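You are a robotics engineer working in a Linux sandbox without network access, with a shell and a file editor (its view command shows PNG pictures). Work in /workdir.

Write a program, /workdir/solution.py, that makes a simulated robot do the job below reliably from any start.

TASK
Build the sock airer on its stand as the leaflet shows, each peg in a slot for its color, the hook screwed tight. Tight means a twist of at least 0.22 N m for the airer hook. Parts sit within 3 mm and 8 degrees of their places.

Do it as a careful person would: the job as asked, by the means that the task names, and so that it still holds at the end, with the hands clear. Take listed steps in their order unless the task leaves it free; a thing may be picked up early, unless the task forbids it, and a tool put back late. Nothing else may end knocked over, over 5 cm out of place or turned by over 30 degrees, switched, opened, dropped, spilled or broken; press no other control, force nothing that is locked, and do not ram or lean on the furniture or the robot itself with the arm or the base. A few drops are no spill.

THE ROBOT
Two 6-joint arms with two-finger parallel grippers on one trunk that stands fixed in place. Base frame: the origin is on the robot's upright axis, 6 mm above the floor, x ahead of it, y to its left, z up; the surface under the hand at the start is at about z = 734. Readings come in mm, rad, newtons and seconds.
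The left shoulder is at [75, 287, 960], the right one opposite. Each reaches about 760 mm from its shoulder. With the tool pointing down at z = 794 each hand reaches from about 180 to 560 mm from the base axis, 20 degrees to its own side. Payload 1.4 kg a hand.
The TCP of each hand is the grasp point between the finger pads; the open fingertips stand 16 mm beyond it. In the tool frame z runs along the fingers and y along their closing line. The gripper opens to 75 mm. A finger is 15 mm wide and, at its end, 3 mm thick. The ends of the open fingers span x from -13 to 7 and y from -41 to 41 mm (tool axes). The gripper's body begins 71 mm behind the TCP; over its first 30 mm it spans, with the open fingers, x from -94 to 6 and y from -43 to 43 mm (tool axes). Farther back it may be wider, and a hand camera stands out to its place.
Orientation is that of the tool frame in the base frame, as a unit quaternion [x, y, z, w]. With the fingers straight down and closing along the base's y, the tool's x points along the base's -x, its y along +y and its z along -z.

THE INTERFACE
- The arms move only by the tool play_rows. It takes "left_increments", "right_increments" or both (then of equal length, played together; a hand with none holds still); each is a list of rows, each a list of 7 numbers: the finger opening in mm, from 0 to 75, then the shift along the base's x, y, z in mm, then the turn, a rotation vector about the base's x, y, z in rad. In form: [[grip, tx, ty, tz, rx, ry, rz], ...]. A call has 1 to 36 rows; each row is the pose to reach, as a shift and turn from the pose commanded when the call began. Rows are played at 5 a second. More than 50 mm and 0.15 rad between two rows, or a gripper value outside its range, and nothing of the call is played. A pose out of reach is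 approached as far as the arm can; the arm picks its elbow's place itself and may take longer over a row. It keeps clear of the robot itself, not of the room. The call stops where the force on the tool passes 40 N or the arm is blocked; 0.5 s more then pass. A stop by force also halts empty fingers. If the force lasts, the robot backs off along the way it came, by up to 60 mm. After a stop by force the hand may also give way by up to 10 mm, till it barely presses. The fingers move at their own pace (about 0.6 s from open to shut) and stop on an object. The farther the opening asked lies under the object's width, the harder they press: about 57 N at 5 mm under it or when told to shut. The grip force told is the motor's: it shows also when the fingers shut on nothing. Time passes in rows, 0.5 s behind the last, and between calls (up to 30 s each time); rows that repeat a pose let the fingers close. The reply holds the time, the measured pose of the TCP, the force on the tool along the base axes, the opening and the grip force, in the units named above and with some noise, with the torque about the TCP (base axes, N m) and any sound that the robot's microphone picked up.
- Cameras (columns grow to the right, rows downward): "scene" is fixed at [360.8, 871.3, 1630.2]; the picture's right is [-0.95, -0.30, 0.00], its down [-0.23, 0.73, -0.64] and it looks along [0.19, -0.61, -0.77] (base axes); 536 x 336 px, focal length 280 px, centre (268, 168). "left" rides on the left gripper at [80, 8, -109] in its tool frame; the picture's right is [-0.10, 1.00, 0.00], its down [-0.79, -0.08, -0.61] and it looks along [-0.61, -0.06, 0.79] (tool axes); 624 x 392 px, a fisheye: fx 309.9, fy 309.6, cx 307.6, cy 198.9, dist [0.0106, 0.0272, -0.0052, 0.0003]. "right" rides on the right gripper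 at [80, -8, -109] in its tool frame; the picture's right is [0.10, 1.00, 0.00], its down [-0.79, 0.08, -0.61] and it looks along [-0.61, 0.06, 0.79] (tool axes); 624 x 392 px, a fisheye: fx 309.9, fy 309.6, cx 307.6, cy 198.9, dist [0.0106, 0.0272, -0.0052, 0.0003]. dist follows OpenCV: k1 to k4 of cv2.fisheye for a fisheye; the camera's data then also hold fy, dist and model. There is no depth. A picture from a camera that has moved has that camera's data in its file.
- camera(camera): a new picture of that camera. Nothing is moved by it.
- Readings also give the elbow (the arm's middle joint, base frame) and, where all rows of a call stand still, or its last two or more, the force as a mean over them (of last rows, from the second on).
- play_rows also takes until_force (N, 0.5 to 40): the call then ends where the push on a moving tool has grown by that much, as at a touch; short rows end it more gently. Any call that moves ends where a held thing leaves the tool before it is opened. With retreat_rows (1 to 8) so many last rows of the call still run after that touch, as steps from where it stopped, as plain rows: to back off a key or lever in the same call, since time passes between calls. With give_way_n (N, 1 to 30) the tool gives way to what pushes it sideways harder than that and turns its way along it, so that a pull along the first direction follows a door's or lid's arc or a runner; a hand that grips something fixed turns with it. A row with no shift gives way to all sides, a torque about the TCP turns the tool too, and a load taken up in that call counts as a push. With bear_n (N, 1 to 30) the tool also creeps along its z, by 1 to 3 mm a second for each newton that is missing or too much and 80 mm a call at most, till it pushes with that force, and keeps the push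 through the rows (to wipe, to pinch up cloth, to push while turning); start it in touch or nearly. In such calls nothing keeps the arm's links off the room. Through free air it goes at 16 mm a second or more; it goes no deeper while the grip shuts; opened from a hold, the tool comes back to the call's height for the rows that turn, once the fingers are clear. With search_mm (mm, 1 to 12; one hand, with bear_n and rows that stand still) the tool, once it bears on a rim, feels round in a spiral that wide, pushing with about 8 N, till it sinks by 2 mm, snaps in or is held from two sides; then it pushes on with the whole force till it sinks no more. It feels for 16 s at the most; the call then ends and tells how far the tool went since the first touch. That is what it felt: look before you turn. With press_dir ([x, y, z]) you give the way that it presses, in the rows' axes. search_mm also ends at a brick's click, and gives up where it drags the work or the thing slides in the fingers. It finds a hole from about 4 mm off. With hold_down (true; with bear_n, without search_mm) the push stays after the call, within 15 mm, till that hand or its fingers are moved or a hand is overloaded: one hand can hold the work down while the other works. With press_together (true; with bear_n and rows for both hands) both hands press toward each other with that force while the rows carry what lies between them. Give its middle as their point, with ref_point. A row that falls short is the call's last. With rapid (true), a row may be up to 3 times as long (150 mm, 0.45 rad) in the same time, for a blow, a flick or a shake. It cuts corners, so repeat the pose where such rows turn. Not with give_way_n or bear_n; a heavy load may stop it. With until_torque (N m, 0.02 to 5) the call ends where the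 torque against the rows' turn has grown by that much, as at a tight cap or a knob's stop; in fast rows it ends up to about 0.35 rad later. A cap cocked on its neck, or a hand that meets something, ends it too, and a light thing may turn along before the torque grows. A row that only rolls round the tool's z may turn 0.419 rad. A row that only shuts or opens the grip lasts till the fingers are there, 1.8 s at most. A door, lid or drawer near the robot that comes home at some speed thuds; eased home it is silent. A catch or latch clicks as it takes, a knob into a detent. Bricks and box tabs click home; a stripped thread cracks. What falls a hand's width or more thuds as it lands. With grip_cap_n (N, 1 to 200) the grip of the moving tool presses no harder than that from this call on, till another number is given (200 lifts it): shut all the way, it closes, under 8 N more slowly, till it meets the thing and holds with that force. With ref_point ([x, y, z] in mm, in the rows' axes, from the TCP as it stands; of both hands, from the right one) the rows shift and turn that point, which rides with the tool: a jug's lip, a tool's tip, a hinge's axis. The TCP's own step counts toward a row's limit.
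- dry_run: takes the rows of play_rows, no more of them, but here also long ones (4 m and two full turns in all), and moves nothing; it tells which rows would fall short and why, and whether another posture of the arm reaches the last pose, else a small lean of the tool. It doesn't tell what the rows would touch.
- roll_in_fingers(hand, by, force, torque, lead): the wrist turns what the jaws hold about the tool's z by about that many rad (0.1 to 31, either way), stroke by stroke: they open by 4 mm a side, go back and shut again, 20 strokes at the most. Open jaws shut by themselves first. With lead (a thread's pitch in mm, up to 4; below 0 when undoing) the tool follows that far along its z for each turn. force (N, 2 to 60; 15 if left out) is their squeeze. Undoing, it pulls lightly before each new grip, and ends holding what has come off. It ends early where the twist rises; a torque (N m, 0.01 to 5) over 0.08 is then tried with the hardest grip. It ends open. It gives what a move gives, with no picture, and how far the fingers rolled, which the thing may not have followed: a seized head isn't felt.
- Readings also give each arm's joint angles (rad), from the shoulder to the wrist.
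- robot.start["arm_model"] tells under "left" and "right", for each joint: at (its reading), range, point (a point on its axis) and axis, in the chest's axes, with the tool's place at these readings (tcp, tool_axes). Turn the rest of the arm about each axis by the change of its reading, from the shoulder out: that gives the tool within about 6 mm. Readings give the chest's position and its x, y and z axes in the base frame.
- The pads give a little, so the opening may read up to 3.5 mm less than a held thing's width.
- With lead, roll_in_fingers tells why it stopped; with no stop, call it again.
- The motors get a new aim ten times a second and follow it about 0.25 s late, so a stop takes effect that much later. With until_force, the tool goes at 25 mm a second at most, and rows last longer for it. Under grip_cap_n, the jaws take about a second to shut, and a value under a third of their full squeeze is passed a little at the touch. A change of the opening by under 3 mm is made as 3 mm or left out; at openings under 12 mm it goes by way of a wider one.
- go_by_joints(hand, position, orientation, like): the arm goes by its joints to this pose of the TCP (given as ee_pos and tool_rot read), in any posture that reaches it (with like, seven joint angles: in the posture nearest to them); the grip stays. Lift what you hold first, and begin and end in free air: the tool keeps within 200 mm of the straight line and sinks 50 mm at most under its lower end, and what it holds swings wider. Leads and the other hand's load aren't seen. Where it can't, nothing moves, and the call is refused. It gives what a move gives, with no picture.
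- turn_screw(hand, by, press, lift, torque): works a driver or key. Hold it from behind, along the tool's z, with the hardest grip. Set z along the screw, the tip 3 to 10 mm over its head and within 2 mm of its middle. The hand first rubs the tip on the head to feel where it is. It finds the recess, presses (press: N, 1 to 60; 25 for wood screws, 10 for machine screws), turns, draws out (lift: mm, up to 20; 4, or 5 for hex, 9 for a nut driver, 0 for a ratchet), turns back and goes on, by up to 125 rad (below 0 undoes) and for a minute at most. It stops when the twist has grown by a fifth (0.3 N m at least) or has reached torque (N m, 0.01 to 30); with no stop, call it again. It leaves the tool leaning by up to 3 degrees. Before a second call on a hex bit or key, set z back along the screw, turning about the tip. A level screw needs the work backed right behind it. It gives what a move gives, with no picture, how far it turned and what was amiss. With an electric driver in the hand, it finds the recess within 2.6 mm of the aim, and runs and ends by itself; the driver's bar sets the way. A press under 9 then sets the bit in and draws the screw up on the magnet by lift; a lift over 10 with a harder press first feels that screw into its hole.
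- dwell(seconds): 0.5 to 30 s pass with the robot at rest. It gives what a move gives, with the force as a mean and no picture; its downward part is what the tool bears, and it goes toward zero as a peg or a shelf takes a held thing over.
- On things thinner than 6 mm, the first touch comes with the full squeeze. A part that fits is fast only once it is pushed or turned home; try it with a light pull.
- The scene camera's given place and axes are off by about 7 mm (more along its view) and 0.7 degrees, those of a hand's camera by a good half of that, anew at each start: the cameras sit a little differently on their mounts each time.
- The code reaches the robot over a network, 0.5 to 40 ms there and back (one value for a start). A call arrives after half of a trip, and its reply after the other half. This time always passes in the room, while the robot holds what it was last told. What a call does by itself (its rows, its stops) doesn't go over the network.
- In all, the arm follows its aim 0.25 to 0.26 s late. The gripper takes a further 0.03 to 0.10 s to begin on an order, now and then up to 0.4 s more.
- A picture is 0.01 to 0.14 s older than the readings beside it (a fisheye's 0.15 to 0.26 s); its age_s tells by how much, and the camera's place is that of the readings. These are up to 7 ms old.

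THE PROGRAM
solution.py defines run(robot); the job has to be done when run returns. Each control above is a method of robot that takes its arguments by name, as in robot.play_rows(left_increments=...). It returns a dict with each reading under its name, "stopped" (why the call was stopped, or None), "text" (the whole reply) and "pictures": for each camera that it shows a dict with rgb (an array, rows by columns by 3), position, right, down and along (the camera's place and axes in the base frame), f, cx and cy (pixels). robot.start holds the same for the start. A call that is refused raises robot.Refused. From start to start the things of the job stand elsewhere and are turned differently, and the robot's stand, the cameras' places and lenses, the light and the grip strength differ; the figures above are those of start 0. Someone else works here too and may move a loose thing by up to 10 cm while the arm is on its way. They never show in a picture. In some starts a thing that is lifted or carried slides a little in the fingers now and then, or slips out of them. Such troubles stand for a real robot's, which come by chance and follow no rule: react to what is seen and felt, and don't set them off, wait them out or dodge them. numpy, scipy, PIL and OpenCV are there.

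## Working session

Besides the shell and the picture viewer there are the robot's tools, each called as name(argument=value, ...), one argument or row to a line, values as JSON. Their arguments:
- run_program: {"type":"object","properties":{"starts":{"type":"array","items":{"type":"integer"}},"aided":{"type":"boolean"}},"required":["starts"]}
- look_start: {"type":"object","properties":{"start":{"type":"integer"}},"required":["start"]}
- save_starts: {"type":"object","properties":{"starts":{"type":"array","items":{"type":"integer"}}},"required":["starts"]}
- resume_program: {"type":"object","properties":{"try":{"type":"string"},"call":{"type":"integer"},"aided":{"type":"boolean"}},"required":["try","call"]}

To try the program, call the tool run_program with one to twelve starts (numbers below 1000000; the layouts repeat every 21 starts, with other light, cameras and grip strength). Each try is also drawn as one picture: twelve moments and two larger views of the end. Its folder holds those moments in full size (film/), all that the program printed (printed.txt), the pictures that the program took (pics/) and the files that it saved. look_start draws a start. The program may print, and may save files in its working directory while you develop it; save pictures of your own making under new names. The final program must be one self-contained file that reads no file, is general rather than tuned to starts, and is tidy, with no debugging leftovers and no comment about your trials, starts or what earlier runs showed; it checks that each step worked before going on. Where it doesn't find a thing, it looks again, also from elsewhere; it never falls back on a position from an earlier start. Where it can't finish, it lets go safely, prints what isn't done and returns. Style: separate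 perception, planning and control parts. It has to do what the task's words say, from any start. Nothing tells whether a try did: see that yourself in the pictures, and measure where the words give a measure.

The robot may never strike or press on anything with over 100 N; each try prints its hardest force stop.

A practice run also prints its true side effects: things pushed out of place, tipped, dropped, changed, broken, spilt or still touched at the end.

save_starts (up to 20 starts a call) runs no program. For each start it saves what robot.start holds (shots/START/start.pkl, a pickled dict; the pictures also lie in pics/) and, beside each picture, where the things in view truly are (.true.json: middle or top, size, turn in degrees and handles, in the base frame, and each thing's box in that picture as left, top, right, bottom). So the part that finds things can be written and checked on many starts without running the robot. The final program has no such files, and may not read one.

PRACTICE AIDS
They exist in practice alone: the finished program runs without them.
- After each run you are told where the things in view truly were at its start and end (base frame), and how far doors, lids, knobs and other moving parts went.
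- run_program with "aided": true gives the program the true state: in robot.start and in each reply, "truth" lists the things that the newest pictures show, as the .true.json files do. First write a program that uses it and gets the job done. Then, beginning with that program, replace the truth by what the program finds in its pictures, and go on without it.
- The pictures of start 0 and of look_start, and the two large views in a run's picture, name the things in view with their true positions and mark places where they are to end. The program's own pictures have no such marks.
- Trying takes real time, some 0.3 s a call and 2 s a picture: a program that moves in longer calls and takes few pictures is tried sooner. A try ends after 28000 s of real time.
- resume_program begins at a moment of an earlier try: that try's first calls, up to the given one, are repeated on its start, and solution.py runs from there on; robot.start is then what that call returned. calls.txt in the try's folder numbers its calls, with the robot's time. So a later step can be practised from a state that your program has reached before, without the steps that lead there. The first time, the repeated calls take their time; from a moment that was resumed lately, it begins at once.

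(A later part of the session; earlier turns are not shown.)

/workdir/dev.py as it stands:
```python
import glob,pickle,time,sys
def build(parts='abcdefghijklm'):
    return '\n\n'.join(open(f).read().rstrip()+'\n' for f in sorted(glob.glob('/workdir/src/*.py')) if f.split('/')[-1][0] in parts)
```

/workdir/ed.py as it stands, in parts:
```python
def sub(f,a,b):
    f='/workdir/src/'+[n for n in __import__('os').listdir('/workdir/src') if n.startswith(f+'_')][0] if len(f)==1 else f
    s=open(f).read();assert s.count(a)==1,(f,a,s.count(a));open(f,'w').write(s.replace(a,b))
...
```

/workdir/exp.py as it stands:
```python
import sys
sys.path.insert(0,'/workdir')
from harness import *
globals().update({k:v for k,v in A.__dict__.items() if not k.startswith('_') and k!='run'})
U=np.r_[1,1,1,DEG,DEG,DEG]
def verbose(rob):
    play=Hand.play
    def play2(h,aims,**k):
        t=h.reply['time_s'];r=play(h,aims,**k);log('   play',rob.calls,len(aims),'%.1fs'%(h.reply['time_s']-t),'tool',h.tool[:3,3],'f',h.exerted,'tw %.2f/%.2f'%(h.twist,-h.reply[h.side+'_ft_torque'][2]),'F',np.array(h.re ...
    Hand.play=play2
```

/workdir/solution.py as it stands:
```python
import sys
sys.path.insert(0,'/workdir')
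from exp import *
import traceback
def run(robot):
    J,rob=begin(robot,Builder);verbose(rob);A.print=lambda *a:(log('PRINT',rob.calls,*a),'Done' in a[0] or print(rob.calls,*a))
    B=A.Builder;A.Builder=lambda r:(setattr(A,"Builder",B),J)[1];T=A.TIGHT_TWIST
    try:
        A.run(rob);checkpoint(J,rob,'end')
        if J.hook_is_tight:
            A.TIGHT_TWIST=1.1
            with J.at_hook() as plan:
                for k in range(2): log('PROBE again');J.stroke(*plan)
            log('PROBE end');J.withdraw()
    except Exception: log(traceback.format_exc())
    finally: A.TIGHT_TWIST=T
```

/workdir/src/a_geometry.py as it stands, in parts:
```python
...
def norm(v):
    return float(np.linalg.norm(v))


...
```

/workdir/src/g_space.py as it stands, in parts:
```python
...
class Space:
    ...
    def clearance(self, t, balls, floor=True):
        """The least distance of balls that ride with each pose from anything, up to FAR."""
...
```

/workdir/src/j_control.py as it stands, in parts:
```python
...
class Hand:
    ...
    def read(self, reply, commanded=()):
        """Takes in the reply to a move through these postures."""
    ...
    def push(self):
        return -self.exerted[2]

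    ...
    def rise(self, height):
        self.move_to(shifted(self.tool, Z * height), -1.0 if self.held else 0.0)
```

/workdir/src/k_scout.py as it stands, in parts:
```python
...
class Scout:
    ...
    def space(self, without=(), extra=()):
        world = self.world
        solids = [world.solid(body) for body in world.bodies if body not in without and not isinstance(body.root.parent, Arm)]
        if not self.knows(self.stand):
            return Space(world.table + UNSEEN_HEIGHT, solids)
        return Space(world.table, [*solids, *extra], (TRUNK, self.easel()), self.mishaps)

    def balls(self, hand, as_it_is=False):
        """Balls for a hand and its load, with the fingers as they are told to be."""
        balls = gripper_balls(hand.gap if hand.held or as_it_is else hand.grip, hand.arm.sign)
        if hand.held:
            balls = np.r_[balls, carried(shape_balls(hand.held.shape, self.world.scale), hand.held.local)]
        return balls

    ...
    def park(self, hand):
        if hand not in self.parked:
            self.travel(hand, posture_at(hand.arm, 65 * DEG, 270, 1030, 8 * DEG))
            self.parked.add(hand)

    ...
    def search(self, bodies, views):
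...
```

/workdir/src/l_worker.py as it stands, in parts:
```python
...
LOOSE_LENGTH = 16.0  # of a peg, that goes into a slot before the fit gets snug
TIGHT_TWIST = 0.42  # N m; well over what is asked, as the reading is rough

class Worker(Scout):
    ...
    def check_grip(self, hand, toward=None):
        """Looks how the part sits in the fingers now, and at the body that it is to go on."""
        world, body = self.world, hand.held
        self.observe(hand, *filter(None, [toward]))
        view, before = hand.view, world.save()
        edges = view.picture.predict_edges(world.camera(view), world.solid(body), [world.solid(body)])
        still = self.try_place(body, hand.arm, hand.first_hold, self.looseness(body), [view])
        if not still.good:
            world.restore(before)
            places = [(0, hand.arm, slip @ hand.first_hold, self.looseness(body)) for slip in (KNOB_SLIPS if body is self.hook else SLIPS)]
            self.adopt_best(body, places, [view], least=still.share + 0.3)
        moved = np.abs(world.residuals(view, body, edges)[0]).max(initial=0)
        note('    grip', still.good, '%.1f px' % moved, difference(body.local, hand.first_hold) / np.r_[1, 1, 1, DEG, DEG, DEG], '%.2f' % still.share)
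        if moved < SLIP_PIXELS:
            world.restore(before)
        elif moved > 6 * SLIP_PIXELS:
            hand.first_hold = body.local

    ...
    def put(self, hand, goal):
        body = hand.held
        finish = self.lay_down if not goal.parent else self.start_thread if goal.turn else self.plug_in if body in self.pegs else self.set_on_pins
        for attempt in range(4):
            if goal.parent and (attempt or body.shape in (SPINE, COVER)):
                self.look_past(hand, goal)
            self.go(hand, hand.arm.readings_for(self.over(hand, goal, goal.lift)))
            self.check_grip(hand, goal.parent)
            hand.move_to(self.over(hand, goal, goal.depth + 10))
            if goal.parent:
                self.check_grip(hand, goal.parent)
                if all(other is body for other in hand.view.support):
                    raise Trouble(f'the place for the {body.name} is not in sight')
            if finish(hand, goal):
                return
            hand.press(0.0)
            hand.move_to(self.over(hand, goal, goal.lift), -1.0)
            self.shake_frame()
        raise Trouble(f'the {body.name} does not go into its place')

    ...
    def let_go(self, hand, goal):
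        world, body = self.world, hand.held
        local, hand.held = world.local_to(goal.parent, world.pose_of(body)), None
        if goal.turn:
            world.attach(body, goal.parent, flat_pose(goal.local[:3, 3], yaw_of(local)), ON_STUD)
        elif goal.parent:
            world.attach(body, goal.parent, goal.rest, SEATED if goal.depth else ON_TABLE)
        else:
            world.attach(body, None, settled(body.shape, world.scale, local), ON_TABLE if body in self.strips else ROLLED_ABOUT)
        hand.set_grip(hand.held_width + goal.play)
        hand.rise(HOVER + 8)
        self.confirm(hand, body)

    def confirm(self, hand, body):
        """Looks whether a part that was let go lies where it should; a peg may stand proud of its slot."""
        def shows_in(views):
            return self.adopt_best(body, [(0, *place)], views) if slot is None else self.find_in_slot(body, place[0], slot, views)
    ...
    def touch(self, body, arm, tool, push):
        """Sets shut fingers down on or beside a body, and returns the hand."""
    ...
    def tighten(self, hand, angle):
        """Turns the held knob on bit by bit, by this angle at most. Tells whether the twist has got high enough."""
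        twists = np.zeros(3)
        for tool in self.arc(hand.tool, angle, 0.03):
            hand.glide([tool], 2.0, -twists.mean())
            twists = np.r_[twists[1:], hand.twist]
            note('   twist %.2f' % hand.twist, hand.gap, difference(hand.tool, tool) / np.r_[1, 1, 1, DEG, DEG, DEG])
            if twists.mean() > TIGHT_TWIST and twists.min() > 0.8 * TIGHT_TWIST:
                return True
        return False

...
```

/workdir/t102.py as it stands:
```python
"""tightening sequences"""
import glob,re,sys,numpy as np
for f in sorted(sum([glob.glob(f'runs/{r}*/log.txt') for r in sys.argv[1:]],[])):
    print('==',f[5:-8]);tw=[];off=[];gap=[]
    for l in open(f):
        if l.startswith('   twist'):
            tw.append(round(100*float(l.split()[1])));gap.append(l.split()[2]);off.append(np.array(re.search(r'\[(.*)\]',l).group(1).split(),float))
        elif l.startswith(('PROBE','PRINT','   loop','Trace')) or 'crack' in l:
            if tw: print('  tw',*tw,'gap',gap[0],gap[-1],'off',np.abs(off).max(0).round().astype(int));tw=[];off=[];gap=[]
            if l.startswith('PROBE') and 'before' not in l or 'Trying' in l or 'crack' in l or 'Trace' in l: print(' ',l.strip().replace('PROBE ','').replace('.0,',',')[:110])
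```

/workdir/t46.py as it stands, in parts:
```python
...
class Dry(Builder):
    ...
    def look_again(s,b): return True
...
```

```bash
cd /workdir && cat src/k_scout.py
```

```text
# =============================================================================
# The scout: moves the cameras about and keeps the model of the world up to date.
# =============================================================================

TABLE_GUESS = 734.0
UNSEEN_HEIGHT = 115.0
WORK_RADIUS = 800.0
SURE_CAPS = 12  # fewer of the rack's caps may match its pattern in a wrong way
ON_TABLE = sigmas(4, 4, 0.15, 0.2, 0.05, 1.5)
ROLLED_ABOUT = sigmas(2, 2, 2, 3, 5, 8)
IN_SLOT = sigmas(0.6, 0.6, 0.15, 0.8, 0.8, 1.5)
SEATED = sigmas(0.5, 0.5, 1.0, 1.0, 1.0, 1.5)
PROUD = sigmas(2, 1.5, 3, 4, 6, 4)
ANYHOW = sigmas(5, 5, 5, 12, 6, 6)
RINGS_OF_VIEWS = (({'left': (-45, -15, 15, 45, 75, 105), 'right': (35, 5, -25, -55)}, 330, 1040, 10),
                  ({'left': (90, 65, 40, 15, -10, -35), 'right': (25, 0, -25, -50)}, 500, 1010, 28))


class Scout:
    def __init__(self, robot):
        self.robot = robot
        self.world = world = World(robot.start, TABLE_GUESS)
        self.hands = {world.arms[side]: Hand(robot, world, side) for side in HANDS}
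        self.rack, self.stand = world.declare('rack', RACK), world.declare('stand', STAND)
        self.spine, self.cover, self.hook = (world.declare(*what) for what in (('spine', SPINE), ('cover strip', COVER), ('hook', HOOK)))
        self.bars = [world.declare('cross bar', BAR) for _ in range(3)]
        self.pegs = [world.declare('peg', PEGS[colour]) for _, colour in RACK_SLOTS]
        self.strips = [self.cover, self.spine, *self.bars]
        self.parked, self.mishaps = set(), []
        self.top = self.table_top = None
        self.blank = world.save()

    # ----- what is where

    def knows(self, body):
        return body in self.world.bodies

    def slots(self):
        """Every slot that can take a peg now: its parent, its pose there, and the colour that belongs in it."""
        slots = [(self.rack, pose(slot), None) for slot, _ in RACK_SLOTS]
        for side in (-1, 1) if self.hook.parent is self.spine else ():
            slots += [(bar, pose((side * x, 0, BAR_HEIGHT)), colour) for bar in self.bars for x, colour in ((INNER_SLOT, YELLOW), (OUTER_SLOT, BLUE))]
            slots.append((self.spine, pose((side * END_SLOT, 0, SPINE_HEIGHT)), RED))
        return slots

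    def peg_in(self, parent, slot):
        return next((peg for peg in filter(self.knows, self.pegs) if peg.parent is parent and norm((peg.local - slot)[:2, 3]) < 22), None)

    def slot_of(self, peg):
        return min((slot for parent, slot, _ in self.slots() if parent is peg.parent), key=lambda slot: norm((peg.local - slot)[:2, 3]))

    def pride(self, peg):
        """How far a peg stands proud of its slot."""
        return (peg.local - self.slot_of(peg))[2, 3]

    def bench(self):
        """The stand's pose, turned so that its y points away from the robot."""
        t = self.world.pose_of(self.stand)
        return t if t[:2, 1] @ t[:2, 3] > 0 else t @ flat_pose((0, 0, 0), math.pi)

    # ----- getting about

    def easel(self):
        """A box for the leaflet, which leans back behind the stand and behind whatever lies there."""
        bench, foot = self.bench(), 175.0
        for shape, t, scale in (self.world.solid(body) for body in self.world.bodies if body.parent is None):
            points = apply(inv(bench) @ t, shape_balls(shape, scale)[:, :3])
            foot = max(foot, points[np.abs(points[:, 0]) < 330, 1].max(initial=0) + 25)
        return bench @ pose((0, foot, 0), rot(-X * 25 * DEG)) @ pose((0, 100, 200)), np.array([300.0, 100.0, 200.0])

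    def space(self, without=(), extra=()):
        world = self.world
        solids = [world.solid(body) for body in world.bodies if body not in without and not isinstance(body.root.parent, Arm)]
        if not self.knows(self.stand):
            return Space(world.table + UNSEEN_HEIGHT, solids)
        return Space(world.table, [*solids, *extra], (TRUNK, self.easel()), self.mishaps)

    def balls(self, hand, as_it_is=False):
        """Balls for a hand and its load, with the fingers as they are told to be."""
        balls = gripper_balls(hand.gap if hand.held or as_it_is else hand.grip, hand.arm.sign)
        if hand.held:
            balls = np.r_[balls, carried(shape_balls(hand.held.shape, self.world.scale), hand.held.local)]
        return balls

    def go(self, hand, q):
        self.make_room_for(hand)
        self.travel(hand, q)

    def travel(self, hand, q):
        way = find_way(hand.arm, hand.q, q, self.space(), self.balls(hand), self.balls(hand, as_it_is=True))
        if not way:
            raise Trouble('there is no free way')
        hand.travel(way)

    def park(self, hand):
        if hand not in self.parked:
            self.travel(hand, posture_at(hand.arm, 65 * DEG, 270, 1030, 8 * DEG))
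            self.parked.add(hand)

    def make_room_for(self, hand):
        for other in self.hands.values():
            if other is not hand:
                self.park(other)
        self.parked.discard(hand)

    def look(self, hand):
        view = hand.look()
        self.world.arrive(view)
        return view

    def observe(self, hand, *bodies, without=None):
        """Fits the model to a new picture; tells whether these bodies show as they should."""
        world, view = self.world, self.look(hand)
        before = best = world.save()
        best_share, supports = 0.35, {}
        for reaches in ((7, 3.5, 2), (16, 9, 4, 2), (36, 24, 14, 7, 3.5, 2)):
            view.support = {}
            if reaches[0] > 20:
                world.doubt(view.arm)
            world.fit(view, [body for body in world.bodies if body not in (hand.held, without)], reaches)
            share = Support.pooled(view.support.values()).share
            share += 0.1 * (all(view.support.get(body, Support()).good for body in bodies) - 1)
            if share > best_share + 0.05:
                best, best_share, supports = world.save(), share, view.support
            world.restore(before)
            if best_share > 0.72 and all(supports.get(body, Support()).good for body in bodies):
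                break
        world.restore(best)
        view.support, hand.view = supports, view
        return all(supports.get(body, Support()).good for body in bodies)

    def look_from(self, hand, q):
        self.go(hand, q)
        return self.look(hand)

    def look_at(self, hand, point, distance, roll=None):
        space, balls = self.space(), self.balls(hand)
        for q in viewpoints(hand.arm, hand.lens, point, distance, roll):
            if space.clearance(hand.arm.true_tool(q), balls) > 30:
                return self.look_from(hand, q)
        return None

    def look_around(self, point, count, distance=220):
        """Views of a point from places that lie well apart."""
        world, space, options, views = self.world, self.space(), [], []
        solids = [world.solid(body) for body in world.bodies]
        for hand in self.hands.values():
            postures = viewpoints(hand.arm, hand.lens, point, distance)
            for q in postures[::1 + len(postures) // 200]:
                tool = hand.arm.true_tool(q)
                away = apply(tool, hand.arm.mount()[:3, 3]) - point
                if space.clearance(tool, self.balls(hand)) > 35 and tool[2, 3] > world.table + UNSEEN_HEIGHT:
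                    hidden = (cast(solids, point + away, unit(ring(20, 0, 5) - away))[0] < norm(away) - 30).mean()
                    options.append((norm(away) / distance + 2 * hidden, hand, q, unit(away)))
        chosen = []
        for _ in range(min(count, len(options))):
            chosen.append(min(options, key=lambda one: one[0] + 5 * sum(max(0, 0.75 - norm(one[3] - other[3])) for other in chosen)))
        for _, hand, q, _ in sorted(chosen, key=lambda one: one[1] in self.parked):
            hand.grip = hand.grip if hand.held else FULL_GAP
            self.go(hand, q)
            self.observe(hand)
            views.append(hand.view)
        return views

    # ----- the first look round

    def sight_rack(self, view):
        """Fits the model to the pattern of caps if enough of it shows. Returns the rack's rough place if any of it does."""
        world = self.world
        found = view and find_rack(view.picture, world.camera(view), world.table)
        if not found:
            return None
        place, caps, pixels = found
        if len(caps) >= SURE_CAPS:
            if not self.knows(self.rack):
                world.attach(self.rack, None, place, sigmas(40, 40, 0.15, 0.05, 0.05, 10))
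                for peg, (slot, _) in zip(self.pegs, RACK_SLOTS):
                    world.attach(peg, self.rack, pose(slot), IN_SLOT)
            world.fit_points(view, self.rack, caps, pixels, 2.0)
            world.fit(view)
        return apply(world.placed(None, place), Z * RACK_SIZE[2])

    def seek_rack(self, views):
        more = (self.look_from(hand, posture_at(hand.arm, azimuth * DEG, 320, 1030, 15 * DEG))
                for azimuth in (-15, -45, 15, 45) for hand in self.hands.values())
        for view in itertools.chain(views, more):
            hint = self.sight_rack(view)
            if hint is not None and not self.knows(self.rack):
                self.sight_rack(self.look_at(self.hands[view.arm], hint, 330))
            if self.knows(self.rack):
                return
        raise Trouble('the peg rack is not in sight')

    def calibrate(self):
        """Learns each arm's errors from its own fingers and from the rack, seen in several postures."""
        world, hands = self.world, list(self.hands.values())[::-1]
        world.restore(self.blank)
        views = [self.look(hand) for hand in hands]
        for view in views:
            world.fit_fingers(view)
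        self.seek_rack(views)
        for hand in hands:
            for roll, distance in ((0, 330), (-80, 250), (-35, 360), (35, 240), (80, 310)):
                view = self.look_at(hand, apply(world.pose_of(self.rack), Z * RACK_SIZE[2]), distance, roll * DEG)
                if view:
                    self.sight_rack(view)
                    views.append(view)
        return views

    def sweep(self, azimuths, radius, height, pitch):
        views = []
        for hand in self.hands.values():
            for azimuth in azimuths[hand.side]:
                views.append(self.look_from(hand, posture_at(hand.arm, azimuth * DEG, radius, height, pitch * DEG)))
                self.world.fit(views[-1])
        return views

    def survey(self):
        world, loose = self.world, [*self.strips, self.hook]
        views = self.calibrate()
        for ring_of_views in RINGS_OF_VIEWS:
            views += self.sweep(*ring_of_views)
            self.search([self.stand], views)
            if self.knows(self.stand):
                self.search(loose, views)
                world.start_over()
                for view in views[:2]:
                    world.fit_fingers(view)
                for view in views:
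                    world.arrive(view)
                    world.fit(view)
                self.search(loose, views)
                if all(map(self.knows, loose)):
                    break
        if not self.knows(self.stand):
            raise Trouble('the stand is not in sight')
        world.anchor(self.stand)
        if self.knows(self.hook):
            self.look_again(self.hook)
        self.map_table(views, loose)
        for hand in self.hands.values():
            self.polish(hand)

    def polish(self, hand):
        """Looks at the stand from the postures in which the arm's model is least sure."""
        world, arm = self.world, hand.arm
        options = viewpoints(arm, hand.lens, apply(world.pose_of(self.stand), Z * POST_TOP / 2), 170, least_elbow=0.45)
        options = options[np.linspace(0, len(options) - 1, min(len(options), 150)).astype(int)]
        options = options[self.space().clearance(arm.true_tool(options), self.balls(hand)) > 45]
        for _ in range(min(len(options), 3)):
            note('unsure', max(world.uncertainty(arm, q) for q in options))
            self.go(hand, max(options, key=lambda q: world.uncertainty(arm, q)))
            self.observe(hand)

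    def map_table(self, views, loose):
        """Finds the part of the table that things can be put on: it looks bare and lies about the kit."""
        world, bench = self.world, self.bench()
        self.top = TopView([Sight.of(world, view, margin=2) for view in views], world.table + 5)
        for body in filter(self.knows, loose):
            self.top.cover_up(*world.solid(body))
        kit = np.vstack([apply(t, shape_balls(shape, scale)[:, :3]) for shape, t, scale in map(world.solid, world.bodies)])
        kit = apply(inv(bench), kit)
        about = self.top.region(apply(bench, corners(kit.min(0) - (200, 60, 0), np.maximum(kit.max(0) + (200, 15, 0), 130))))
        _, patches = cv2.connectedComponents((about & (cv2.blur(self.top.maps[None], (3, 3)) > 0.45)).astype(np.uint8))
        self.table_top = patches == np.bincount(patches[patches > 0]).argmax()

    # ----- finding what has no place

    def best_views(self, body, views, count=3):
        world = self.world
        solid, solids = world.solid(body), [world.solid(other) for other in world.bodies]

        def worth(view):
            camera = world.camera(view)
            away = camera[:3, 3] - solid[1][:3, 3]
            return len(view.picture.predict_edges(camera, solid, solids).point) * away[2] / norm(away) ** 2

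        return sorted(views, key=worth)[::-1][:count]

    def try_place(self, body, parent, local, sigma, views):
        """Puts a body at a supposed place and tells how well the pictures bear that out."""
        world = self.world
        world.attach(body, parent, local, sigma)
        supports = []
        for view in self.best_views(body, views):
            world.arrive(view)
            world.fit(view, [body])
            supports.append(view.support.pop(body, Support()))
        return Support.pooled(supports)

    def adopt_best(self, body, candidates, views, least=-np.inf, enough=np.inf):
        """Of (score, parent, pose, sigma) candidates, keeps the best that the pictures bear out."""
        world = self.world
        before = best = world.save()
        best_score = least
        for score, *place in candidates:
            support = self.try_place(body, *place, views)
            if support.good and score + support.share > best_score:
                best_score, best = score + support.share, world.save()
            world.restore(before)
            if best_score >= enough:
                break
        world.restore(best)
        return best is not before

    def find_in_slot(self, peg, parent, slot, views):
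        """Looks whether a peg is in a slot, and if it is right down or stands proud."""
        world = self.world
        solids = [world.solid(body) for body in world.bodies]
        places = [slot @ pose(r=rot(Y * lean * DEG)) @ pose(Z * height) for height in (0, *range(6, 55, 5))
                  for lean in (0, -12, 12)[:1 + 2 * (height > 20)]]
        placed = [world.placed(parent, place) for place in places]
        scores = sum((Sight.of(world, view, world.bodies).coverage(solids, peg.shape, placed, world.scale) for view in views), np.zeros(len(places)))
        return self.adopt_best(peg, [(scores[k] / scores.max() - 0.1 * (k > 0), parent, places[k], PROUD if k else SEATED)
                                     for k in np.argsort(-scores)[:4] if scores[k] > max(0.7 * scores.max(), 20)], views)

    def search(self, bodies, views):
        world, top = self.world, None
        bodies = [body for body in bodies if not self.knows(body)]
        sights = [Sight.of(world, view) for view in views] if bodies else []
        for body in bodies:
            if body is self.hook:
                for spot, witnesses in spots_of(sights, world.table + 14, GREEN, (15, 40)):
                    if norm(spot - self.bench()[:3, 3]) < WORK_RADIUS and self.adopt_best(body, (
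                            (score, None, place, ROLLED_ABOUT) for score, place in hook_poses(spot, witnesses, world.table, world.scale)), views):
                        break
            elif body in self.pegs:
                for parent, slot, _ in self.slots():
                    if norm(world.placed(parent, slot)[:2, 3] - body.last_place[:2]) < 22 and not self.peg_in(parent, slot):
                        self.find_in_slot(body, parent, slot, views)
            else:
                top = top or TopView(sights, world.table + 8)
                places = top.matches(body.shape.material[0], *(world.scale * (body.shape.high - body.shape.low)[:2]))
                if self.adopt_best(body, ((0, None, place, ON_TABLE) for place in places), views, enough=0):
                    top.cover_up(*world.solid(body))

    def look_again(self, body):
        """Makes a part on the table out anew, from near by. Tells whether it lies as was thought."""
        thought = self.world.pose_of(body)
        views = self.look_around(thought[:3, 3], 3, 260)
        self.world.lose(body)
        self.search([body], views)
        note('again', self.knows(body) and difference(self.world.pose_of(body), thought) / np.r_[1, 1, 1, DEG, DEG, DEG])
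        return self.knows(body) and norm(apply(self.world.pose_of(body) - thought, Z * body.shape.high[2])) < 8

    def placing(self, body, t):
        """The parent, pose and sigma for a body that has been made out at this pose."""
        world = self.world
        if body.shape in (BAR, COVER) and t[2, 2] < 0:
            t = t @ pose(Z * body.shape.high[2] * world.scale, rot(X * math.pi))
        for parent, slot, _ in self.slots() if body in self.pegs and t[2, 2] > UPRIGHT else ():
            mouth = apply(inv(t), world.placed(parent, slot)[:3, 3])
            if norm(mouth[:2]) < 7 and -PEG_REACH < mouth[2] < 6:
                return parent, world.local_to(parent, t), PROUD
        return None, world.local_to(None, t), ANYHOW

    def track_down(self, body, views):
        """Takes a closer look at each trace of a body that may lie anyhow and on anything."""
        world, area = self.world, self.top.region(self.top.xy[self.table_top])
        for trace in Traces(world, views, body.shape, self.top, area).clouds()[:3]:
            near = self.look_around(trace.mean(0), 4, 200 + 100 * (body in self.strips))
            traces = Traces(world, near, body.shape, self.top, area)
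            cloud = next((cloud for cloud in traces.clouds() if np.linalg.norm(cloud - trace.mean(0), axis=1).min() < 60), trace)
            if body is self.hook:
                spot = cloud.mean(0)
                floor, witnesses = max(world.table, spot[2] - KNOB_RADIUS), [(Sight.of(world, view, world.bodies), spot) for view in near]
                found = [(score, shifted(t, Z * floor)) for score, t in hook_poses(spot, witnesses, floor, world.scale)]
            else:
                found = traces.poses(cloud)
            note('trace', len(trace), trace.mean(0), len(cloud), [('%.2f' % score, t[:3, 3], t[2, :3]) for score, t in found])
            if self.adopt_best(body, [(score, *self.placing(body, t)) for score, t in found], near):
                return

    def find(self, body):
        """Looks for a body that has no place: first where it was last, then all over the table."""
        views, rings = [], list(RINGS_OF_VIEWS)
        while not self.knows(body):
            if not views and body.last_place is not None:
                views = self.look_around(np.r_[body.last_place[:2], self.world.table + 30], 4, 280)
            elif rings:
                views += self.sweep(*rings.pop(0))
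            else:
                raise Stuck(f'the {body.name} is not to be found')
            views = views or self.sweep(*rings.pop(0))
            self.search([body], views)
            if not self.knows(body):
                self.track_down(body, views)
```

```bash
cd /workdir && cat src/j_control.py src/g_space.py
```

```text
# =============================================================================
# Control: one hand's moves, on soft joints with friction.
# =============================================================================

MOST_ROWS = 36
VERTICAL_STIFFNESS = 0.33  # N per mm
HOME_PUSH, HARDEST_PUSH, SURE_TIP_PUSH, HARDEST_TIP_PUSH = 12.0, 20.0, 8.0, 11.0
MOST_LEAN, ROCKING = 4 * DEG, 3.5 * DEG


class Trouble(Exception):
    """A step that didn't work out and can be tried again."""


class Stuck(Exception):
    """A step that can't be done."""


class OutOfTime(Exception):
    """The job has met with too much trouble to go on."""


class Hand:
    def __init__(self, robot, world, side):
        self.robot, self.world, self.side, self.arm = robot, world, side, world.arms[side]
        self.reply, self.grip = robot.start, FULL_GAP
        self.view = self.held = self.held_width = self.planned = self.first_hold = self.taken_from = None
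        self.aim, self.aim_is_sure = self.arm.joints_from(robot.start), True
        world.postures[self.arm] = Posture(self.aim, np.zeros(6), robot.start[side + '_finger_gap'])
        data = robot.start['pictures'][side]
        axes = Rotation.from_matrix(np.array([data['right'], data['down'], data['along']]).T).as_matrix()
        self.arm.camera_mount = inv(self.arm.fk(self.aim)) @ pose(data['position'], axes)
        self.lens = Lens(data)

    @property
    def q(self):
        return self.world.postures[self.arm].q

    @property
    def gap(self):
        return self.world.postures[self.arm].gap

    @property
    def tool(self):
        return self.world.tool(self.arm)

    @property
    def hold(self):
        """The tool's pose in the held part's frame. A peg may lean about its tip, so that the tool keeps the attitude planned for it."""
        tool, tip = inv(self.held.local), -Z * PEG_REACH * self.world.scale
        lean = rotvec(self.planned[:3, :3] @ tool[:3, :3].T) * (self.held.shape in PEGS.values())
        return pose(tip, rot(unit(lean) * min(norm(lean), MOST_LEAN))) @ pose(-tip) @ tool

    @property
    def grasp(self):
        return self.hold, 0.0, self.held_width

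    def look(self):
        data = self.robot.camera(camera=self.side)['pictures'][self.side]
        return View(self.arm, self.world.postures[self.arm], Picture(data, self.arm.mount(), self.gap))

    def read(self, reply, commanded=()):
        """Takes in the reply to a move through these postures."""
        before, q = self.world.postures[self.arm], self.arm.joints_from(reply)
        last_way = before.last_way
        for step in (np.diff(commanded, axis=0) if np.abs(q - before.q).max() > 0.05 and len(commanded) > 1 else [q - before.q]):
            last_way = np.clip(last_way + step / 0.0015, -1, 1)
        self.reply, self.world.postures[self.arm] = reply, Posture(q, last_way, reply[self.side + '_finger_gap'])
        if reply['stopped'] or 'out of reach' in reply['text']:
            self.aim, self.aim_is_sure = q - self.arm.lead_for(q, reply[self.side + '_ft_force']), False
        if self.held and self.gap < self.held_width - 4.5:
            body, self.held = self.held, None
            self.world.lose(body)
            raise Trouble(f'the {body.name} slipped out of the fingers')

    def play(self, aims, **options):
        """Plays rows that command these postures. Only a stop that was asked for may cut them short."""
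        for first in range(0, len(aims), MOST_ROWS):
            part, here = aims[first:first + MOST_ROWS], self.arm.fk(self.aim)
            rows = [[float(self.grip), *difference(t, here).tolist()] for t in self.arm.fk(part)]
            reply = self.robot.play_rows(**{self.side + '_increments': rows}, **options)
            self.aim = part[-1]
            self.read(reply, part)
            if reply['stopped'] and 'until_torque' in options:
                return
            if reply['stopped']:
                raise Trouble(reply['stopped'])

    def realign(self):
        """After a stop or a shortfall the robot's command is known only roughly; this sets it anew, in free air."""
        if not self.aim_is_sure or norm(self.exerted) > 8:
            q, t = self.q, self.arm.fk(self.q)
            with contextlib.suppress(self.robot.Refused):
                reply = self.robot.go_by_joints(hand=self.side, position=t[:3, 3].tolist(), like=list(self.reply[self.side + '_joint angles']),
                                                orientation=Rotation.from_matrix(t[:3, :3]).as_quat().tolist())
                note('realigned', (self.arm.joints_from(reply) - q) / DEG)
                self.aim, self.aim_is_sure = q, True
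                self.read(reply)

    def travel(self, waypoints):
        self.realign()
        path = joint_line(self.arm, [self.aim, *waypoints[1:]])
        self.play(np.r_[path[:-1], np.linspace(path[-2] if len(path) > 1 else self.aim, path[-1], 6)[[3, 5]]])
        self.realign()
        if norm((self.arm.fk(self.q) - self.arm.fk(path[-1]))[:3, 3]) > 30:
            raise Trouble(f'the {self.side} arm fell short')

    def set_grip(self, gap, **options):
        self.grip = float(np.clip(gap, 0, FULL_GAP))
        self.play(np.array([self.aim] * 3), **options)

    @property
    def exerted(self):
        """The force that best explains by how much the command leads, friction included."""
        leads = self.arm.jacobian(self.q)[:3] / STIFFNESS / FRICTION_LEAD
        return np.linalg.lstsq(leads.T, (self.aim - self.q) / FRICTION_LEAD, rcond=None)[0]

    @property
    def push(self):
        return -self.exerted[2]

    @property
    def twist(self):
        """How hard a clockwise turn about the upright is resisted."""
        return self.reply[self.side + '_ft_torque'][2]

    def line_to(self, tool, step):
        d = difference(tool, self.tool)
        rows = max(1, math.ceil(max(norm(d[:3]) / step, norm(d[3:]) / 0.08)))
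        return [nudged(self.tool, d * (k + 1) / rows) for k in range(rows)]

    def glide(self, tools, push=0.0, twist=0.0, pulls=0.0, **options):
        """Moves through these true poses, pushing down so hard and allowing for the joints' friction."""
        q = self.arm.readings_for(np.array([self.tool, *tools]))
        q += self.q - q[0]
        leads = [self.arm.lead_for(one, force, twist) for one, force in zip(q[1:], np.broadcast_to(pulls - push * Z, (len(tools), 3)))]
        self.play_smoothly(q[1:] + leads + FRICTION_LEAD * np.tanh(np.diff(q, axis=0) / 0.004), **options)

    def play_smoothly(self, aims, **options):
        aims = np.clip(self.arm.bent(aims), self.arm.low, self.arm.high)
        self.play(joint_line(self.arm, [self.aim, *aims], 14, 0.12), **options)

    def move_to(self, tool, push=0.0, step=10.0):
        self.glide(self.line_to(tool, step), push)

    def press(self, push):
        """Pushes straight down where the tool is, and no longer to any side."""
        self.glide([self.tool], push)

    def nudge(self, d, step=10.0):
        """Shifts and turns the command, which goes on leading as it does."""
        q = self.arm.readings_for(np.array([self.tool, *self.line_to(nudged(self.tool, d), step)]))
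        self.play_smoothly(self.aim + q[1:] - q[0])

    def settle(self, tool, tolerance=0.5, tries=7):
        """Works the tool up to a pose against the joints' friction. Tells whether it got there."""
        for attempt in range(tries + 1):
            d = difference(tool, self.tool)
            if max(norm(d[:2]), abs(d[2]) / 2.5, 100 * norm(d[3:])) < tolerance * (1 + attempt / 10):
                return True
            if attempt == tries or (attempt and norm(self.exerted) > 6):
                break
            self.nudge(d * (1 if norm(d[:3]) > 5 else 0.6))
        return norm(d[:3]) < 2.5

    def lower(self, tool, tip, guided, push, enough=0.0):
        """Goes down toward a pose until it stops, and returns the height left.

        Until pins or a slot take over at the height `guided`, it steers the point `tip` of the tool frame.
        """
        patience = 0.6
        for _ in range(45):
            d = difference(tool @ pose(tip), self.tool @ pose(tip))
            height = -d[2]
            if height < enough and guided:
                break
            if self.push > 3.0 or height < 0:
                before = self.tool[2, 3]
                self.nudge(np.r_[0, 0, min(0, (self.push - push) / VERTICAL_STIFFNESS), 0, 0, 0])
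                if before - self.tool[2, 3] < 2 or height < 1.5:
                    break
            elif height > guided - 3:
                waiting = 0 < height - guided < 4 and guided and norm(d[:2]) + 50 * abs(d[5]) > patience
                patience += 0.07 * waiting
                down = 0.3 if waiting else np.clip((height - guided) / 2, 2.5, 8)
                self.nudge(difference(nudged(self.tool @ pose(tip), np.r_[0.6 * d[:2], -down, 0.5 * d[3:]]) @ pose(-tip), self.tool))
            else:
                self.nudge(np.r_[0, 0, -min(height + 4, 14), 0, 0, 0], 5)
        return self.tool[2, 3] - tool[2, 3]

    def rub(self, tool, push, widest):
        """Circles about a pose under a light push until the tool sinks or has strayed that far."""
        self.press(push)
        height, turn = self.tool[2, 3] - tool[2, 3], np.arange(1, 9) / 8
        for lap in range(1, 9):
            circle = (lap + turn) * np.exp(2j * math.pi * turn)
            self.glide(shifted(tool, np.c_[circle.real, circle.imag, np.full(8, height)]), push)
            if self.tool[2, 3] - tool[2, 3] < height - 2.5 or norm((self.tool - tool)[:2, 3]) > widest:
                break

    def rock(self, push):
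        """Sways the tool round and round under a push, which frees a peg that has jammed askew."""
        ways, pivot = np.r_[ring(1, 0, 6), ring(1, 0, 6), ring(0.5, 0, 4), np.zeros((2, 3))], self.tool[:3, 3] - 25 * Z
        self.glide([pose(pivot, rot(ROCKING * np.cross(Z, way))) @ shifted(self.tool, -pivot) for way in ways], push, pulls=2.5 * ways)

    def push_home(self, tool, loose, no_farther=False):
        """Pushes down to a pose against a snug fit, and on until it sinks no more. Above the height `loose` nothing should resist."""
        def height():
            return self.tool[2, 3] - tool[2, 3]

        before, push, lowest = np.inf, HOME_PUSH, 3 if no_farther else -20
        for _ in range(20):
            if height() < max(lowest, -8) or self.push > 10 or self.push > 7 and (height() > loose or before - height() < 5):
                break
            before = height()
            self.move_to(shifted(tool, Z * (before - 9)), max(self.push, 1.0), 3.5)
        before = np.inf
        for _ in range(10):
            if not lowest < height() < loose:
                break
            self.rock(push)
            note('rocked %.0f N' % push, 'to %.1f' % height())
            if before - height() < 0.8:
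                if height() < 0 or push >= HARDEST_PUSH:
                    break
                push += 4
            before = height()

    def bear_down(self, tool):
        """Presses something down to a pose with the fingertips. As they may slide off, they press no harder than they must."""
        push, height = 3.5, self.tool[2, 3] - tool[2, 3]
        while height > -16 and push < np.interp(height, (-6, 0), (SURE_TIP_PUSH, HARDEST_TIP_PUSH)):
            aim = shifted(tool, Z * (height - 3))
            wiggle = shifted(aim, np.r_[ring(2, 0, 8), [0 * Z]]) if push > 6 and height > 2 else ()
            self.glide([*self.line_to(aim, 2.0), *wiggle], push)
            height, before = self.tool[2, 3] - tool[2, 3], height
            push += before - height < 3
        note('bore %.1f N to %.1f' % (push, height))
        self.press(0.0)

    def is_caught(self):
        """Tells whether the tool stays put when it pulls lightly to either side."""
        start, q = self.tool, self.q
        for pull in (2, 3, 4, -2, -3, -4):
            self.play_smoothly(np.array([q + self.arm.lead_for(q, pull * start[:3, 1] - 1.5 * Z)]))
            if abs((self.tool - start)[:3, 3] @ start[:3, 1]) > 5:
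                return False
        self.play_smoothly(np.array([q + self.arm.lead_for(q, -1.5 * Z)]))
        return True

    def rise(self, height):
        self.move_to(shifted(self.tool, Z * height), -1.0 if self.held else 0.0)
# =============================================================================
# Planning 1: free space, ways through it, and places to look from.
# =============================================================================

TRUNK = pose((0, 0, 700)), np.array([172.0, 400.0, 230.0])
FAR = 60.0


def shape_balls(shape, scale):
    """Points along the edges of a shape's bounds, as balls."""
    points = []
    for lo, hi in shape.bounds:
        longest = np.argmax(hi - lo)
        points += itertools.product(*(np.linspace(lo[k], hi[k], 2 + int((hi[k] - lo[k]) / 14) * (k == longest)) for k in range(3)))
    return np.c_[np.array(points) * scale, np.zeros(len(points))]


def carried(balls, t):
    return np.c_[apply(t, balls[:, :3]), balls[:, 3]]


class Space:
    """The table and boxes on it. Solids are (shape, pose, scale); mishaps are tool poses at which a step went wrong."""

    def __init__(self, floor, solids, fixtures=(TRUNK,), mishaps=()):
        boxes = [*fixtures] + [(t @ pose(scale * (lo + hi) / 2), scale * (hi - lo) / 2)
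                               for shape, t, scale in solids for lo, hi in shape.bounds]
        self.floor, self.mishaps = floor, mishaps
        self.frames, self.halves = np.array([inv(t) for t, _ in boxes]), np.array([half for _, half in boxes])

    def risk(self, tools):
        """How many mishaps there have been near each tool pose."""
        return sum((np.linalg.norm((tools - t)[..., :3, 3], axis=-1) < 45) & ((tools * t)[..., :3, :3].sum((-1, -2)) > 2.88) for t in self.mishaps)

    def box_distances(self, points, near=slice(None)):
        frames = self.frames[near]
        local = (points @ frames[:, :3, :3].reshape(-1, 3).T).reshape(len(points), -1, 3) + frames[:, :3, 3]
        beyond = np.abs(local) - self.halves[near]
        return np.sqrt((np.maximum(beyond, 0) ** 2).sum(2)) + np.minimum(beyond.max(2), 0)

    def clearance(self, t, balls, floor=True):
        """The least distance of balls that ride with each pose from anything, up to FAR."""
        middle = (balls[:, :3].min(0) + balls[:, :3].max(0)) / 2
        size = (np.linalg.norm(balls[:, :3] - middle, axis=1) + balls[:, 3]).max()
        result = []
        for one in np.reshape(t, (-1, 4, 4)):
            points = apply(one, balls[:, :3])
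            lowest = (points[:, 2] - balls[:, 3]).min()
            least = min(FAR, lowest - self.floor if floor else FAR)
            near = self.box_distances(apply(one, middle[None]))[0] < size + FAR
            if near.any():
                least = min(least, (self.box_distances(points, near).min(1) - balls[:, 3]).min())
            result.append(least)
        return np.reshape(result, np.shape(t)[:-2])


def joint_line(arm, waypoints, length=32.0, turn=0.11):
    """Postures along straight lines in joint space, in steps of at most this length and turn; without the first."""
    path = []
    for a, b in zip(waypoints[:-1], waypoints[1:]):
        t = arm.fk(np.linspace(a, b, 9))
        spin = np.arccos(np.clip((np.einsum('nij,nij->n', t[1:, :3, :3], t[:-1, :3, :3]) - 1) / 2, -1, 1))
        steps = 8 * max(np.linalg.norm(np.diff(t[:, :3, 3], axis=0), axis=1).max() / length, spin.max() / turn)
        path.append(np.linspace(a, b, max(1, math.ceil(steps)) + 1)[1:])
    return np.concatenate(path)


def find_way(arm, start, goal, space, balls, first_balls):
    """Waypoints from one posture to another that keep clear, by raising the arm as far as needed.

    Near the start, the fingers may still be as `first_balls` has them.
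    """
    def room_at(postures):
        tools = arm.true_tool(postures)
        room = np.minimum(space.clearance(tools, balls), arm.self_room(postures))
        early = np.linalg.norm((tools - tools[0])[:, :3, 3], axis=1) < 70
        room[early] = np.minimum(room[early], space.clearance(tools[early], first_balls))
        return room

    ends = room_at(np.array([start, goal]))
    places = arm.fk(np.array([start, goal]))[:, :3, 3]

    def raised(q, height, back):
        t = arm.fk(q)
        inward = (arm.foot - t[:3, 3]) * (1, 1, 0)
        back = np.clip(norm(inward) - 340, 0, back)
        for extra in range(0, 130, 10):
            via = arm.ik(shifted(t, Z * height + unit(inward) * (back + extra)))
            if via[2] > min(q[2], 0.55):
                break
        return np.clip(via, arm.low + 0.03, arm.high - 0.03)

    def spare(waypoints):
        path = joint_line(arm, waypoints, 16, 0.08)
        away = np.linalg.norm(arm.fk(path)[:, None, :3, 3] - places, axis=2)
        needed = np.minimum(24, (np.minimum(ends, 24) - 4 + 0.2 * away).min(1))
        room = room_at(path)
        return (room - needed).min() - 100 * (room.min() < min(3, ends.min() - 3))

    def ways_out(q):
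        steps = arm.ik(shifted(arm.fk(q), np.vstack([ring(radius, 0) for radius in (30, 65, 110)])))
        return [[q, step, raised(step, space.floor + 260 - arm.fk(q)[2, 3], 0)] for step in [q, *steps[arm.slack(steps) > 0]]]

    def ways():
        yield [start, goal]
        for top, back in ((25, 0), (60, 0), (100, 20), (150, 40), (100, 110), (210, 60)):
            yield [start, *(raised(q, places[:, 2].max() + top - place[2], back) for q, place in zip((start, goal), places)), goal]
        yield max(ways_out(start), key=spare) + max(ways_out(goal), key=spare)[::-1]

    best = (-25, None)
    for waypoints in ways():
        best = max(best, (spare(waypoints), waypoints), key=lambda way: way[0])
        if best[0] >= 0:
            break
    return best[1]


def posture_at(arm, azimuth, radius, height, pitch, roll=0.0):
    """The posture with the tool leaning outward at this place; azimuth is toward the arm's own side."""
    heading = rot(Z * arm.sign * azimuth)
    t = pose(arm.foot + heading @ (radius, 0, height), heading @ rot(-Y * pitch) @ rot(Z * roll) @ DOWN)
    return np.clip(arm.ik(t), arm.low + 0.1, arm.high - 0.1)


def viewpoints(arm, lens, point, distance, roll=None, least_elbow=0.6):
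    """Postures that show a point ahead of the fingers, the steepest and nearest first."""
    rolls = np.arange(-105, 106, 35) * DEG if roll is None else [roll]
    pitch, lean, spin, away = grid(np.arange(-10, 56, 8) * DEG, np.arange(-24, 25, 12) * DEG, rolls, distance * np.array([1, 1.15, 1.35, 1.6, 2]))
    heading = math.atan2(*(point - arm.foot)[1::-1])
    r = turns(2, heading) @ turns(1, -pitch) @ turns(0, lean) @ turns(2, spin) @ DOWN
    mount = arm.mount()
    sight = r @ (mount[:3, :3] @ lens.rays(lens.centre - (0, 0.27 * lens.f[1])))
    q = arm.readings_for(poses(point - sight * away[:, None] - r @ mount[:3, 3], r))
    cost = away / distance + 2.5 * (1 + sight[:, 2]) + 0.15 * np.abs(spin) + 0.3 * np.abs(lean)
    q = q[np.argsort(cost)]
    return q[(arm.slack(q) > 0.1) & (q[:, 2] > least_elbow) & (arm.self_room(q) > 40)]
```

```bash
cd /workdir && cp -r src src_054 && cat ed.py mk.py && python3 - <<'EOF'
from ed import *
sub('l', "TIGHT_TWIST = 0.42  #", "TIGHT_TWIST = 0.48  #")
sub('l', "twists.min() > 0.8 * TIGHT_TWIST", "twists.min() > 0.75 * TIGHT_TWIST")
sub('l', """        hand.rise(HOVER + 8)
        self.confirm(hand, body)

    def confirm""", """        hand.rise(HOVER + 8)
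        self.confirm(hand, body)
        if body is self.hook and not goal.parent:
            self.look_again(body)

    def confirm""")
sub('l', """        world = self.world
        self.mishaps.append(push.touch[1])
        on_table = push.in_loop or body is not self.hook
        hand = self.touch(body, *push.touch, 2.5 * on_table)
""", """        world, hand = self.world, self.hands[push.touch[0]]
        if self.space().clearance(hand.tool, self.balls(hand)) < 30:
            self.park(hand)  # or the fingers might shut on what they have just let go
        self.mishaps.append(push.touch[1])
        on_table = push.in_loop or body is not self.hook
        self.touch(body, *push.touch, 2.5 * on_table)
""")
EOF
python3 t102.py 054 | cut -c1-260 | head -40
```

```text
def sub(f,a,b):
    f='/workdir/src/'+[n for n in __import__('os').listdir('/workdir/src') if n.startswith(f+'_')][0] if len(f)==1 else f
    s=open(f).read();assert s.count(a)==1,(f,a,s.count(a));open(f,'w').write(s.replace(a,b))
def cut(f,a,b,new):
    f='/workdir/src/'+[n for n in __import__('os').listdir('/workdir/src') if n.startswith(f+'_')][0] if len(f)==1 else f
    s=open(f).read();assert s.count(a)==1,(f,a,s.count(a));i=s.index(a);j=s.index(b,i) if b else len(s);open(f,'w').write(s[:i]+new+s[j:])
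"""builds the self-contained solution.py"""
import dev,re,ast
s=dev.build()
s=''.join(l for l in s.splitlines(True) if not re.match(r'\s*note\(',l))
assert 'note(' not in s;ast.parse(s)
open('solution.py','w').write(s);print(len(s.splitlines()),'lines')
== 054_start103
  tw 15 14 17 18 17 24 31 27 51 31 39 36 42 29 24 20 15 18 12 13 22 21 28 44 43 31 65 50 44 gap 29.6 28.1 off [2 3 2 1 3 1]
  again
  tw 29 66 50 43 38 46 28 20 31 26 24 75 57 44 87 60 62 92 83 92 88 101 103 120 120 gap 29.6 29.2 off [3 3 1 1 2 1]
  again
  tw 14 36 53 57 46 64 68 68 49 39 31 1 12 21 16 14 21 22 15 4 12 gap 28.2 22.8 off [15  2  4  4  2  2]
  Traceback (most recent call last):
== 054_start121
  PRINT 168 Trying again: the right arm fell short
  PRINT 420 Trying again: the hook is not where it was
  PRINT 452 Trying again: the hook is not where it was
  PRINT 650 Trying again: the hook does not go into its place
  tw 31 17 43 30 28 32 43 34 38 46 27 41 47 63 gap 27.8 27.8 off [0 1 0 0 1 2]
  tw 12 12 27 12 19 35 22 21 42 28 50 23 39 59 38 gap 27.6 27.2 off [1 2 1 0 1 1]
  PRINT 1660 Trying again: the peg slipped out of the fingers
  again
  tw 50 18 20 31 42 47 66 40 36 30 17 27 33 56 53 61 57 60 gap 27.8 26.6 off [ 4 11  9  1  1  1]
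  again
  tw 13 46 17 35 29 30 34 36 52 37 37 43 59 47 88 89 87 68 68 86 82 85 93 88 94 91 98 98 102 104 123 gap 27.8 27.0 off [2 1 2 3 2 1]
  end
== 054_start43
  PRINT 122 Trying again: the cover strip is not where it was
  tw 20 17 18 19 12 18 15 20 13 31 26 35 30 31 29 40 40 45 65 gap 27.9 26.7 off [1 4 3 1 1 1]
  again
  tw 6 20 27 12 15 13 27 20 26 33 36 33 54 44 41 38 62 56 72 64 70 67 70 71 75 84 79 78 79 75 74 gap 27.9 27.9 off [1 1 2 0 0 1]
  again
  tw 17 44 56 58 44 35 30 23 29 16 17 18 25 15 18 23 42 58 70 72 63 68 84 73 79 75 65 82 62 58 60 gap 28.2 27.9 off [6 1 1 1 2 2]
  end
== 054_start46
  tw 9 21 25 32 10 23 15 11 28 26 34 27 35 39 43 47 gap 30.8 30.2 off [2 1 1 1 0 1]
  again
  tw 11 34 41 40 36 34 34 39 24 26 20 22 14 15 16 33 33 59 58 70 45 66 68 72 90 84 88 70 68 75 74 gap 31.3 30.0 off [4 2 1 1 1 2]
  again
  tw 17 67 87 84 73 63 57 58 52 43 39 39 38 25 32 16 20 19 24 44 36 46 64 70 72 72 82 83 86 80 86 gap 30.5 30.8 off [3 3 2 1 1 3]
  end
```

```bash
cd /workdir && python3 mk.py && cat > lint.py <<'EOF'
import ast,re,builtins,collections
s=open('solution.py').read();t=ast.parse(s)
loads=collections.Counter(n.id for n in ast.walk(t) if isinstance(n,ast.Name) and isinstance(n.ctx,ast.Load))
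attrs=collections.Counter(n.attr for n in ast.walk(t) if isinstance(n,ast.Attribute) and isinstance(n.ctx,ast.Load))
top=set()
for n in t.body:
    if isinstance(n,(ast.Import,ast.ImportFrom)): top|={(a.asname or a.name).split('.')[0] for a in n.names}
    elif isinstance(n,(ast.FunctionDef,ast.ClassDef)): top.add(n.name)
    else: top|={m.id for m in ast.walk(n) if isinstance(m,ast.Name) and isinstance(m.ctx,ast.Store)}
print('unused top',[n for n in top if not loads[n]])
for c in [n for n in ast.walk(t) if isinstance(n,ast.ClassDef)]:
    for f in c.body:
        if isinstance(f,ast.FunctionDef) and not f.name.startswith('__') and not attrs[f.name]: print('unused method',c.name,f.name)
print('stored only attrs',{n.attr for n in ast.walk(t) if isinstance(n,ast.Attribute) and isinstance(n.ctx,ast.Store) and not attrs[n.attr]})
for f in [n for n in ast.walk(t) if isinstance(n,ast.FunctionDef)]:
    st={m.id for m in ast.walk(f) if isinstance(m,ast.Name) and isinstance(m.ctx,ast.Store)}|{a.arg for a in f.args.args}
    ld={m.id for m in ast.walk(f) if isinstance(m,ast.Name) and isinstance(m.ctx,ast.Load)}
    u=st-ld-{'_','self','cls'}
    if u: print('unused local',f.name,f.lineno,u)
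allst={m.id for m in ast.walk(t) if isinstance(m,ast.Name) and isinstance(m.ctx,ast.Store)}|{a.arg for m in ast.walk(t) if isinstance(m,ast.arguments) for a in m.args+m.kwonlyargs+[x for x in (m.vararg,m.kwarg) if x]}|{m.name for m in ast.walk(t) if isinstance(m,(ast.FunctionDef,ast.ExceptHandler))}|top
print('undefined',[n for n in loads if n not in allst and not hasattr(builtins,n)])
print('long',[(i+1,len(l)) for i,l in enumerate(s.splitlines()) if len(l)>150])
for i,l in enumerate(s.splitlines()):
    if re.search(r'\b(trial|start \d|layout|debug|truth|open\(|pickle|imwrite|earlier run|practice)',l,re.I): print(i+1,l)
print([ (i+1,l.strip()[:90]) for i,l in enumerate(s.splitlines()) if 'print(' in l and 'footprint' not in l])
EOF
python3 lint.py; sed -n 1,40p solution.py
```

```text
3189 lines
unused top ['run']
stored only attrs set()
unused local set_down 2965 {'world'}
undefined []
long [(1766, 151)]
281 # The arm: kinematics as read, and the errors that lie between reading and truth.
[(2989, "print(f'Trying again: {trouble}')"), (3113, "print(f'Leaving a slot for later: {reason}')"), (3183, "print(f'Done: {steps.pop(0)[0]}')"), (3185, "print(f'Not done, as {reason}: ' + ', '.join(name for name, _ in steps))"), (3189, "print(f'The hands are not clear, as {reason}')")]
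import collections
import contextlib
import functools
import itertools
import math
from dataclasses import dataclass, field, replace

import cv2
import numpy as np
from scipy import ndimage
from scipy.spatial import ConvexHull
from scipy.spatial.transform import Rotation

# =============================================================================
# Geometry. Lengths are in mm, angles in rad; a pose is a 4 x 4 matrix.
# =============================================================================

DEG = math.pi / 180
X, Y, Z = np.eye(3)
DOWN = np.diag([-1.0, 1.0, -1.0])
UPRIGHT = 0.8  # the cosine of the tilt up to which a part counts as upright


def unit(v):
    v = np.asarray(v, float)
    return v / (np.linalg.norm(v, axis=-1, keepdims=True) + 1e-12)


def skew(v):
    return np.array([[0, -v[2], v[1]], [v[2], 0, -v[0]], [-v[1], v[0], 0]])


def rot(w):
    """Rotation matrix of a rotation vector."""
    angle = math.sqrt(w[0] * w[0] + w[1] * w[1] + w[2] * w[2])
    if angle < 1e-9:
        return np.eye(3)
    k = skew(w) / angle
    return np.eye(3) + math.sin(angle) * k + (1 - math.cos(angle)) * (k @ k)
```

```bash
cd /workdir && sed -n 1766p solution.py && python3 - <<'EOF'
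from ed import *
sub('m', """        world, body = self.world, hand.held
        attitudes = [rot(Y""", """        body = hand.held
        attitudes = [rot(Y""")
sub('g', """        return sum((np.linalg.norm((tools - t)[..., :3, 3], axis=-1) < 45) & ((tools * t)[..., :3, :3].sum((-1, -2)) > 2.88) for t in self.mishaps)""",
"""        return sum((np.linalg.norm((tools - t)[..., :3, 3], axis=-1) < 45) & ((tools * t)[..., :3, :3].sum((-1, -2)) > 2.88)
                   for t in self.mishaps)""")
EOF
python3 mk.py && python3 lint.py && python3 -c "import solution" && cp solution.py sol_v055.py
```

```text
            contact, shift, before, after = (np.array([z.real, z.imag, 0]) for z in (start[k] - depth[k] * way[k], length * way[k], middle, centre[k]))
3190 lines
unused top ['run']
stored only attrs set()
undefined []
long [(1767, 151)]
281 # The arm: kinematics as read, and the errors that lie between reading and truth.
[(2990, "print(f'Trying again: {trouble}')"), (3114, "print(f'Leaving a slot for later: {reason}')"), (3184, "print(f'Done: {steps.pop(0)[0]}')"), (3186, "print(f'Not done, as {reason}: ' + ', '.join(name for name, _ in steps))"), (3190, "print(f'The hands are not clear, as {reason}')")]
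```

```bash
cd /workdir && python3 - <<'EOF'
from ed import *
sub('h', """            contact, shift, before, after = (np.array([z.real, z.imag, 0]) for z in (start[k] - depth[k] * way[k], length * way[k], middle, centre[k]))""",
"""            contact, shift, before, after = (np.array([z.real, z.imag, 0])
                                             for z in (start[k] - depth[k] * way[k], length * way[k], middle, centre[k]))""")
EOF
python3 mk.py && python3 -c "import solution" && cp solution.py sol_v055.py
```

```text
3191 lines
```

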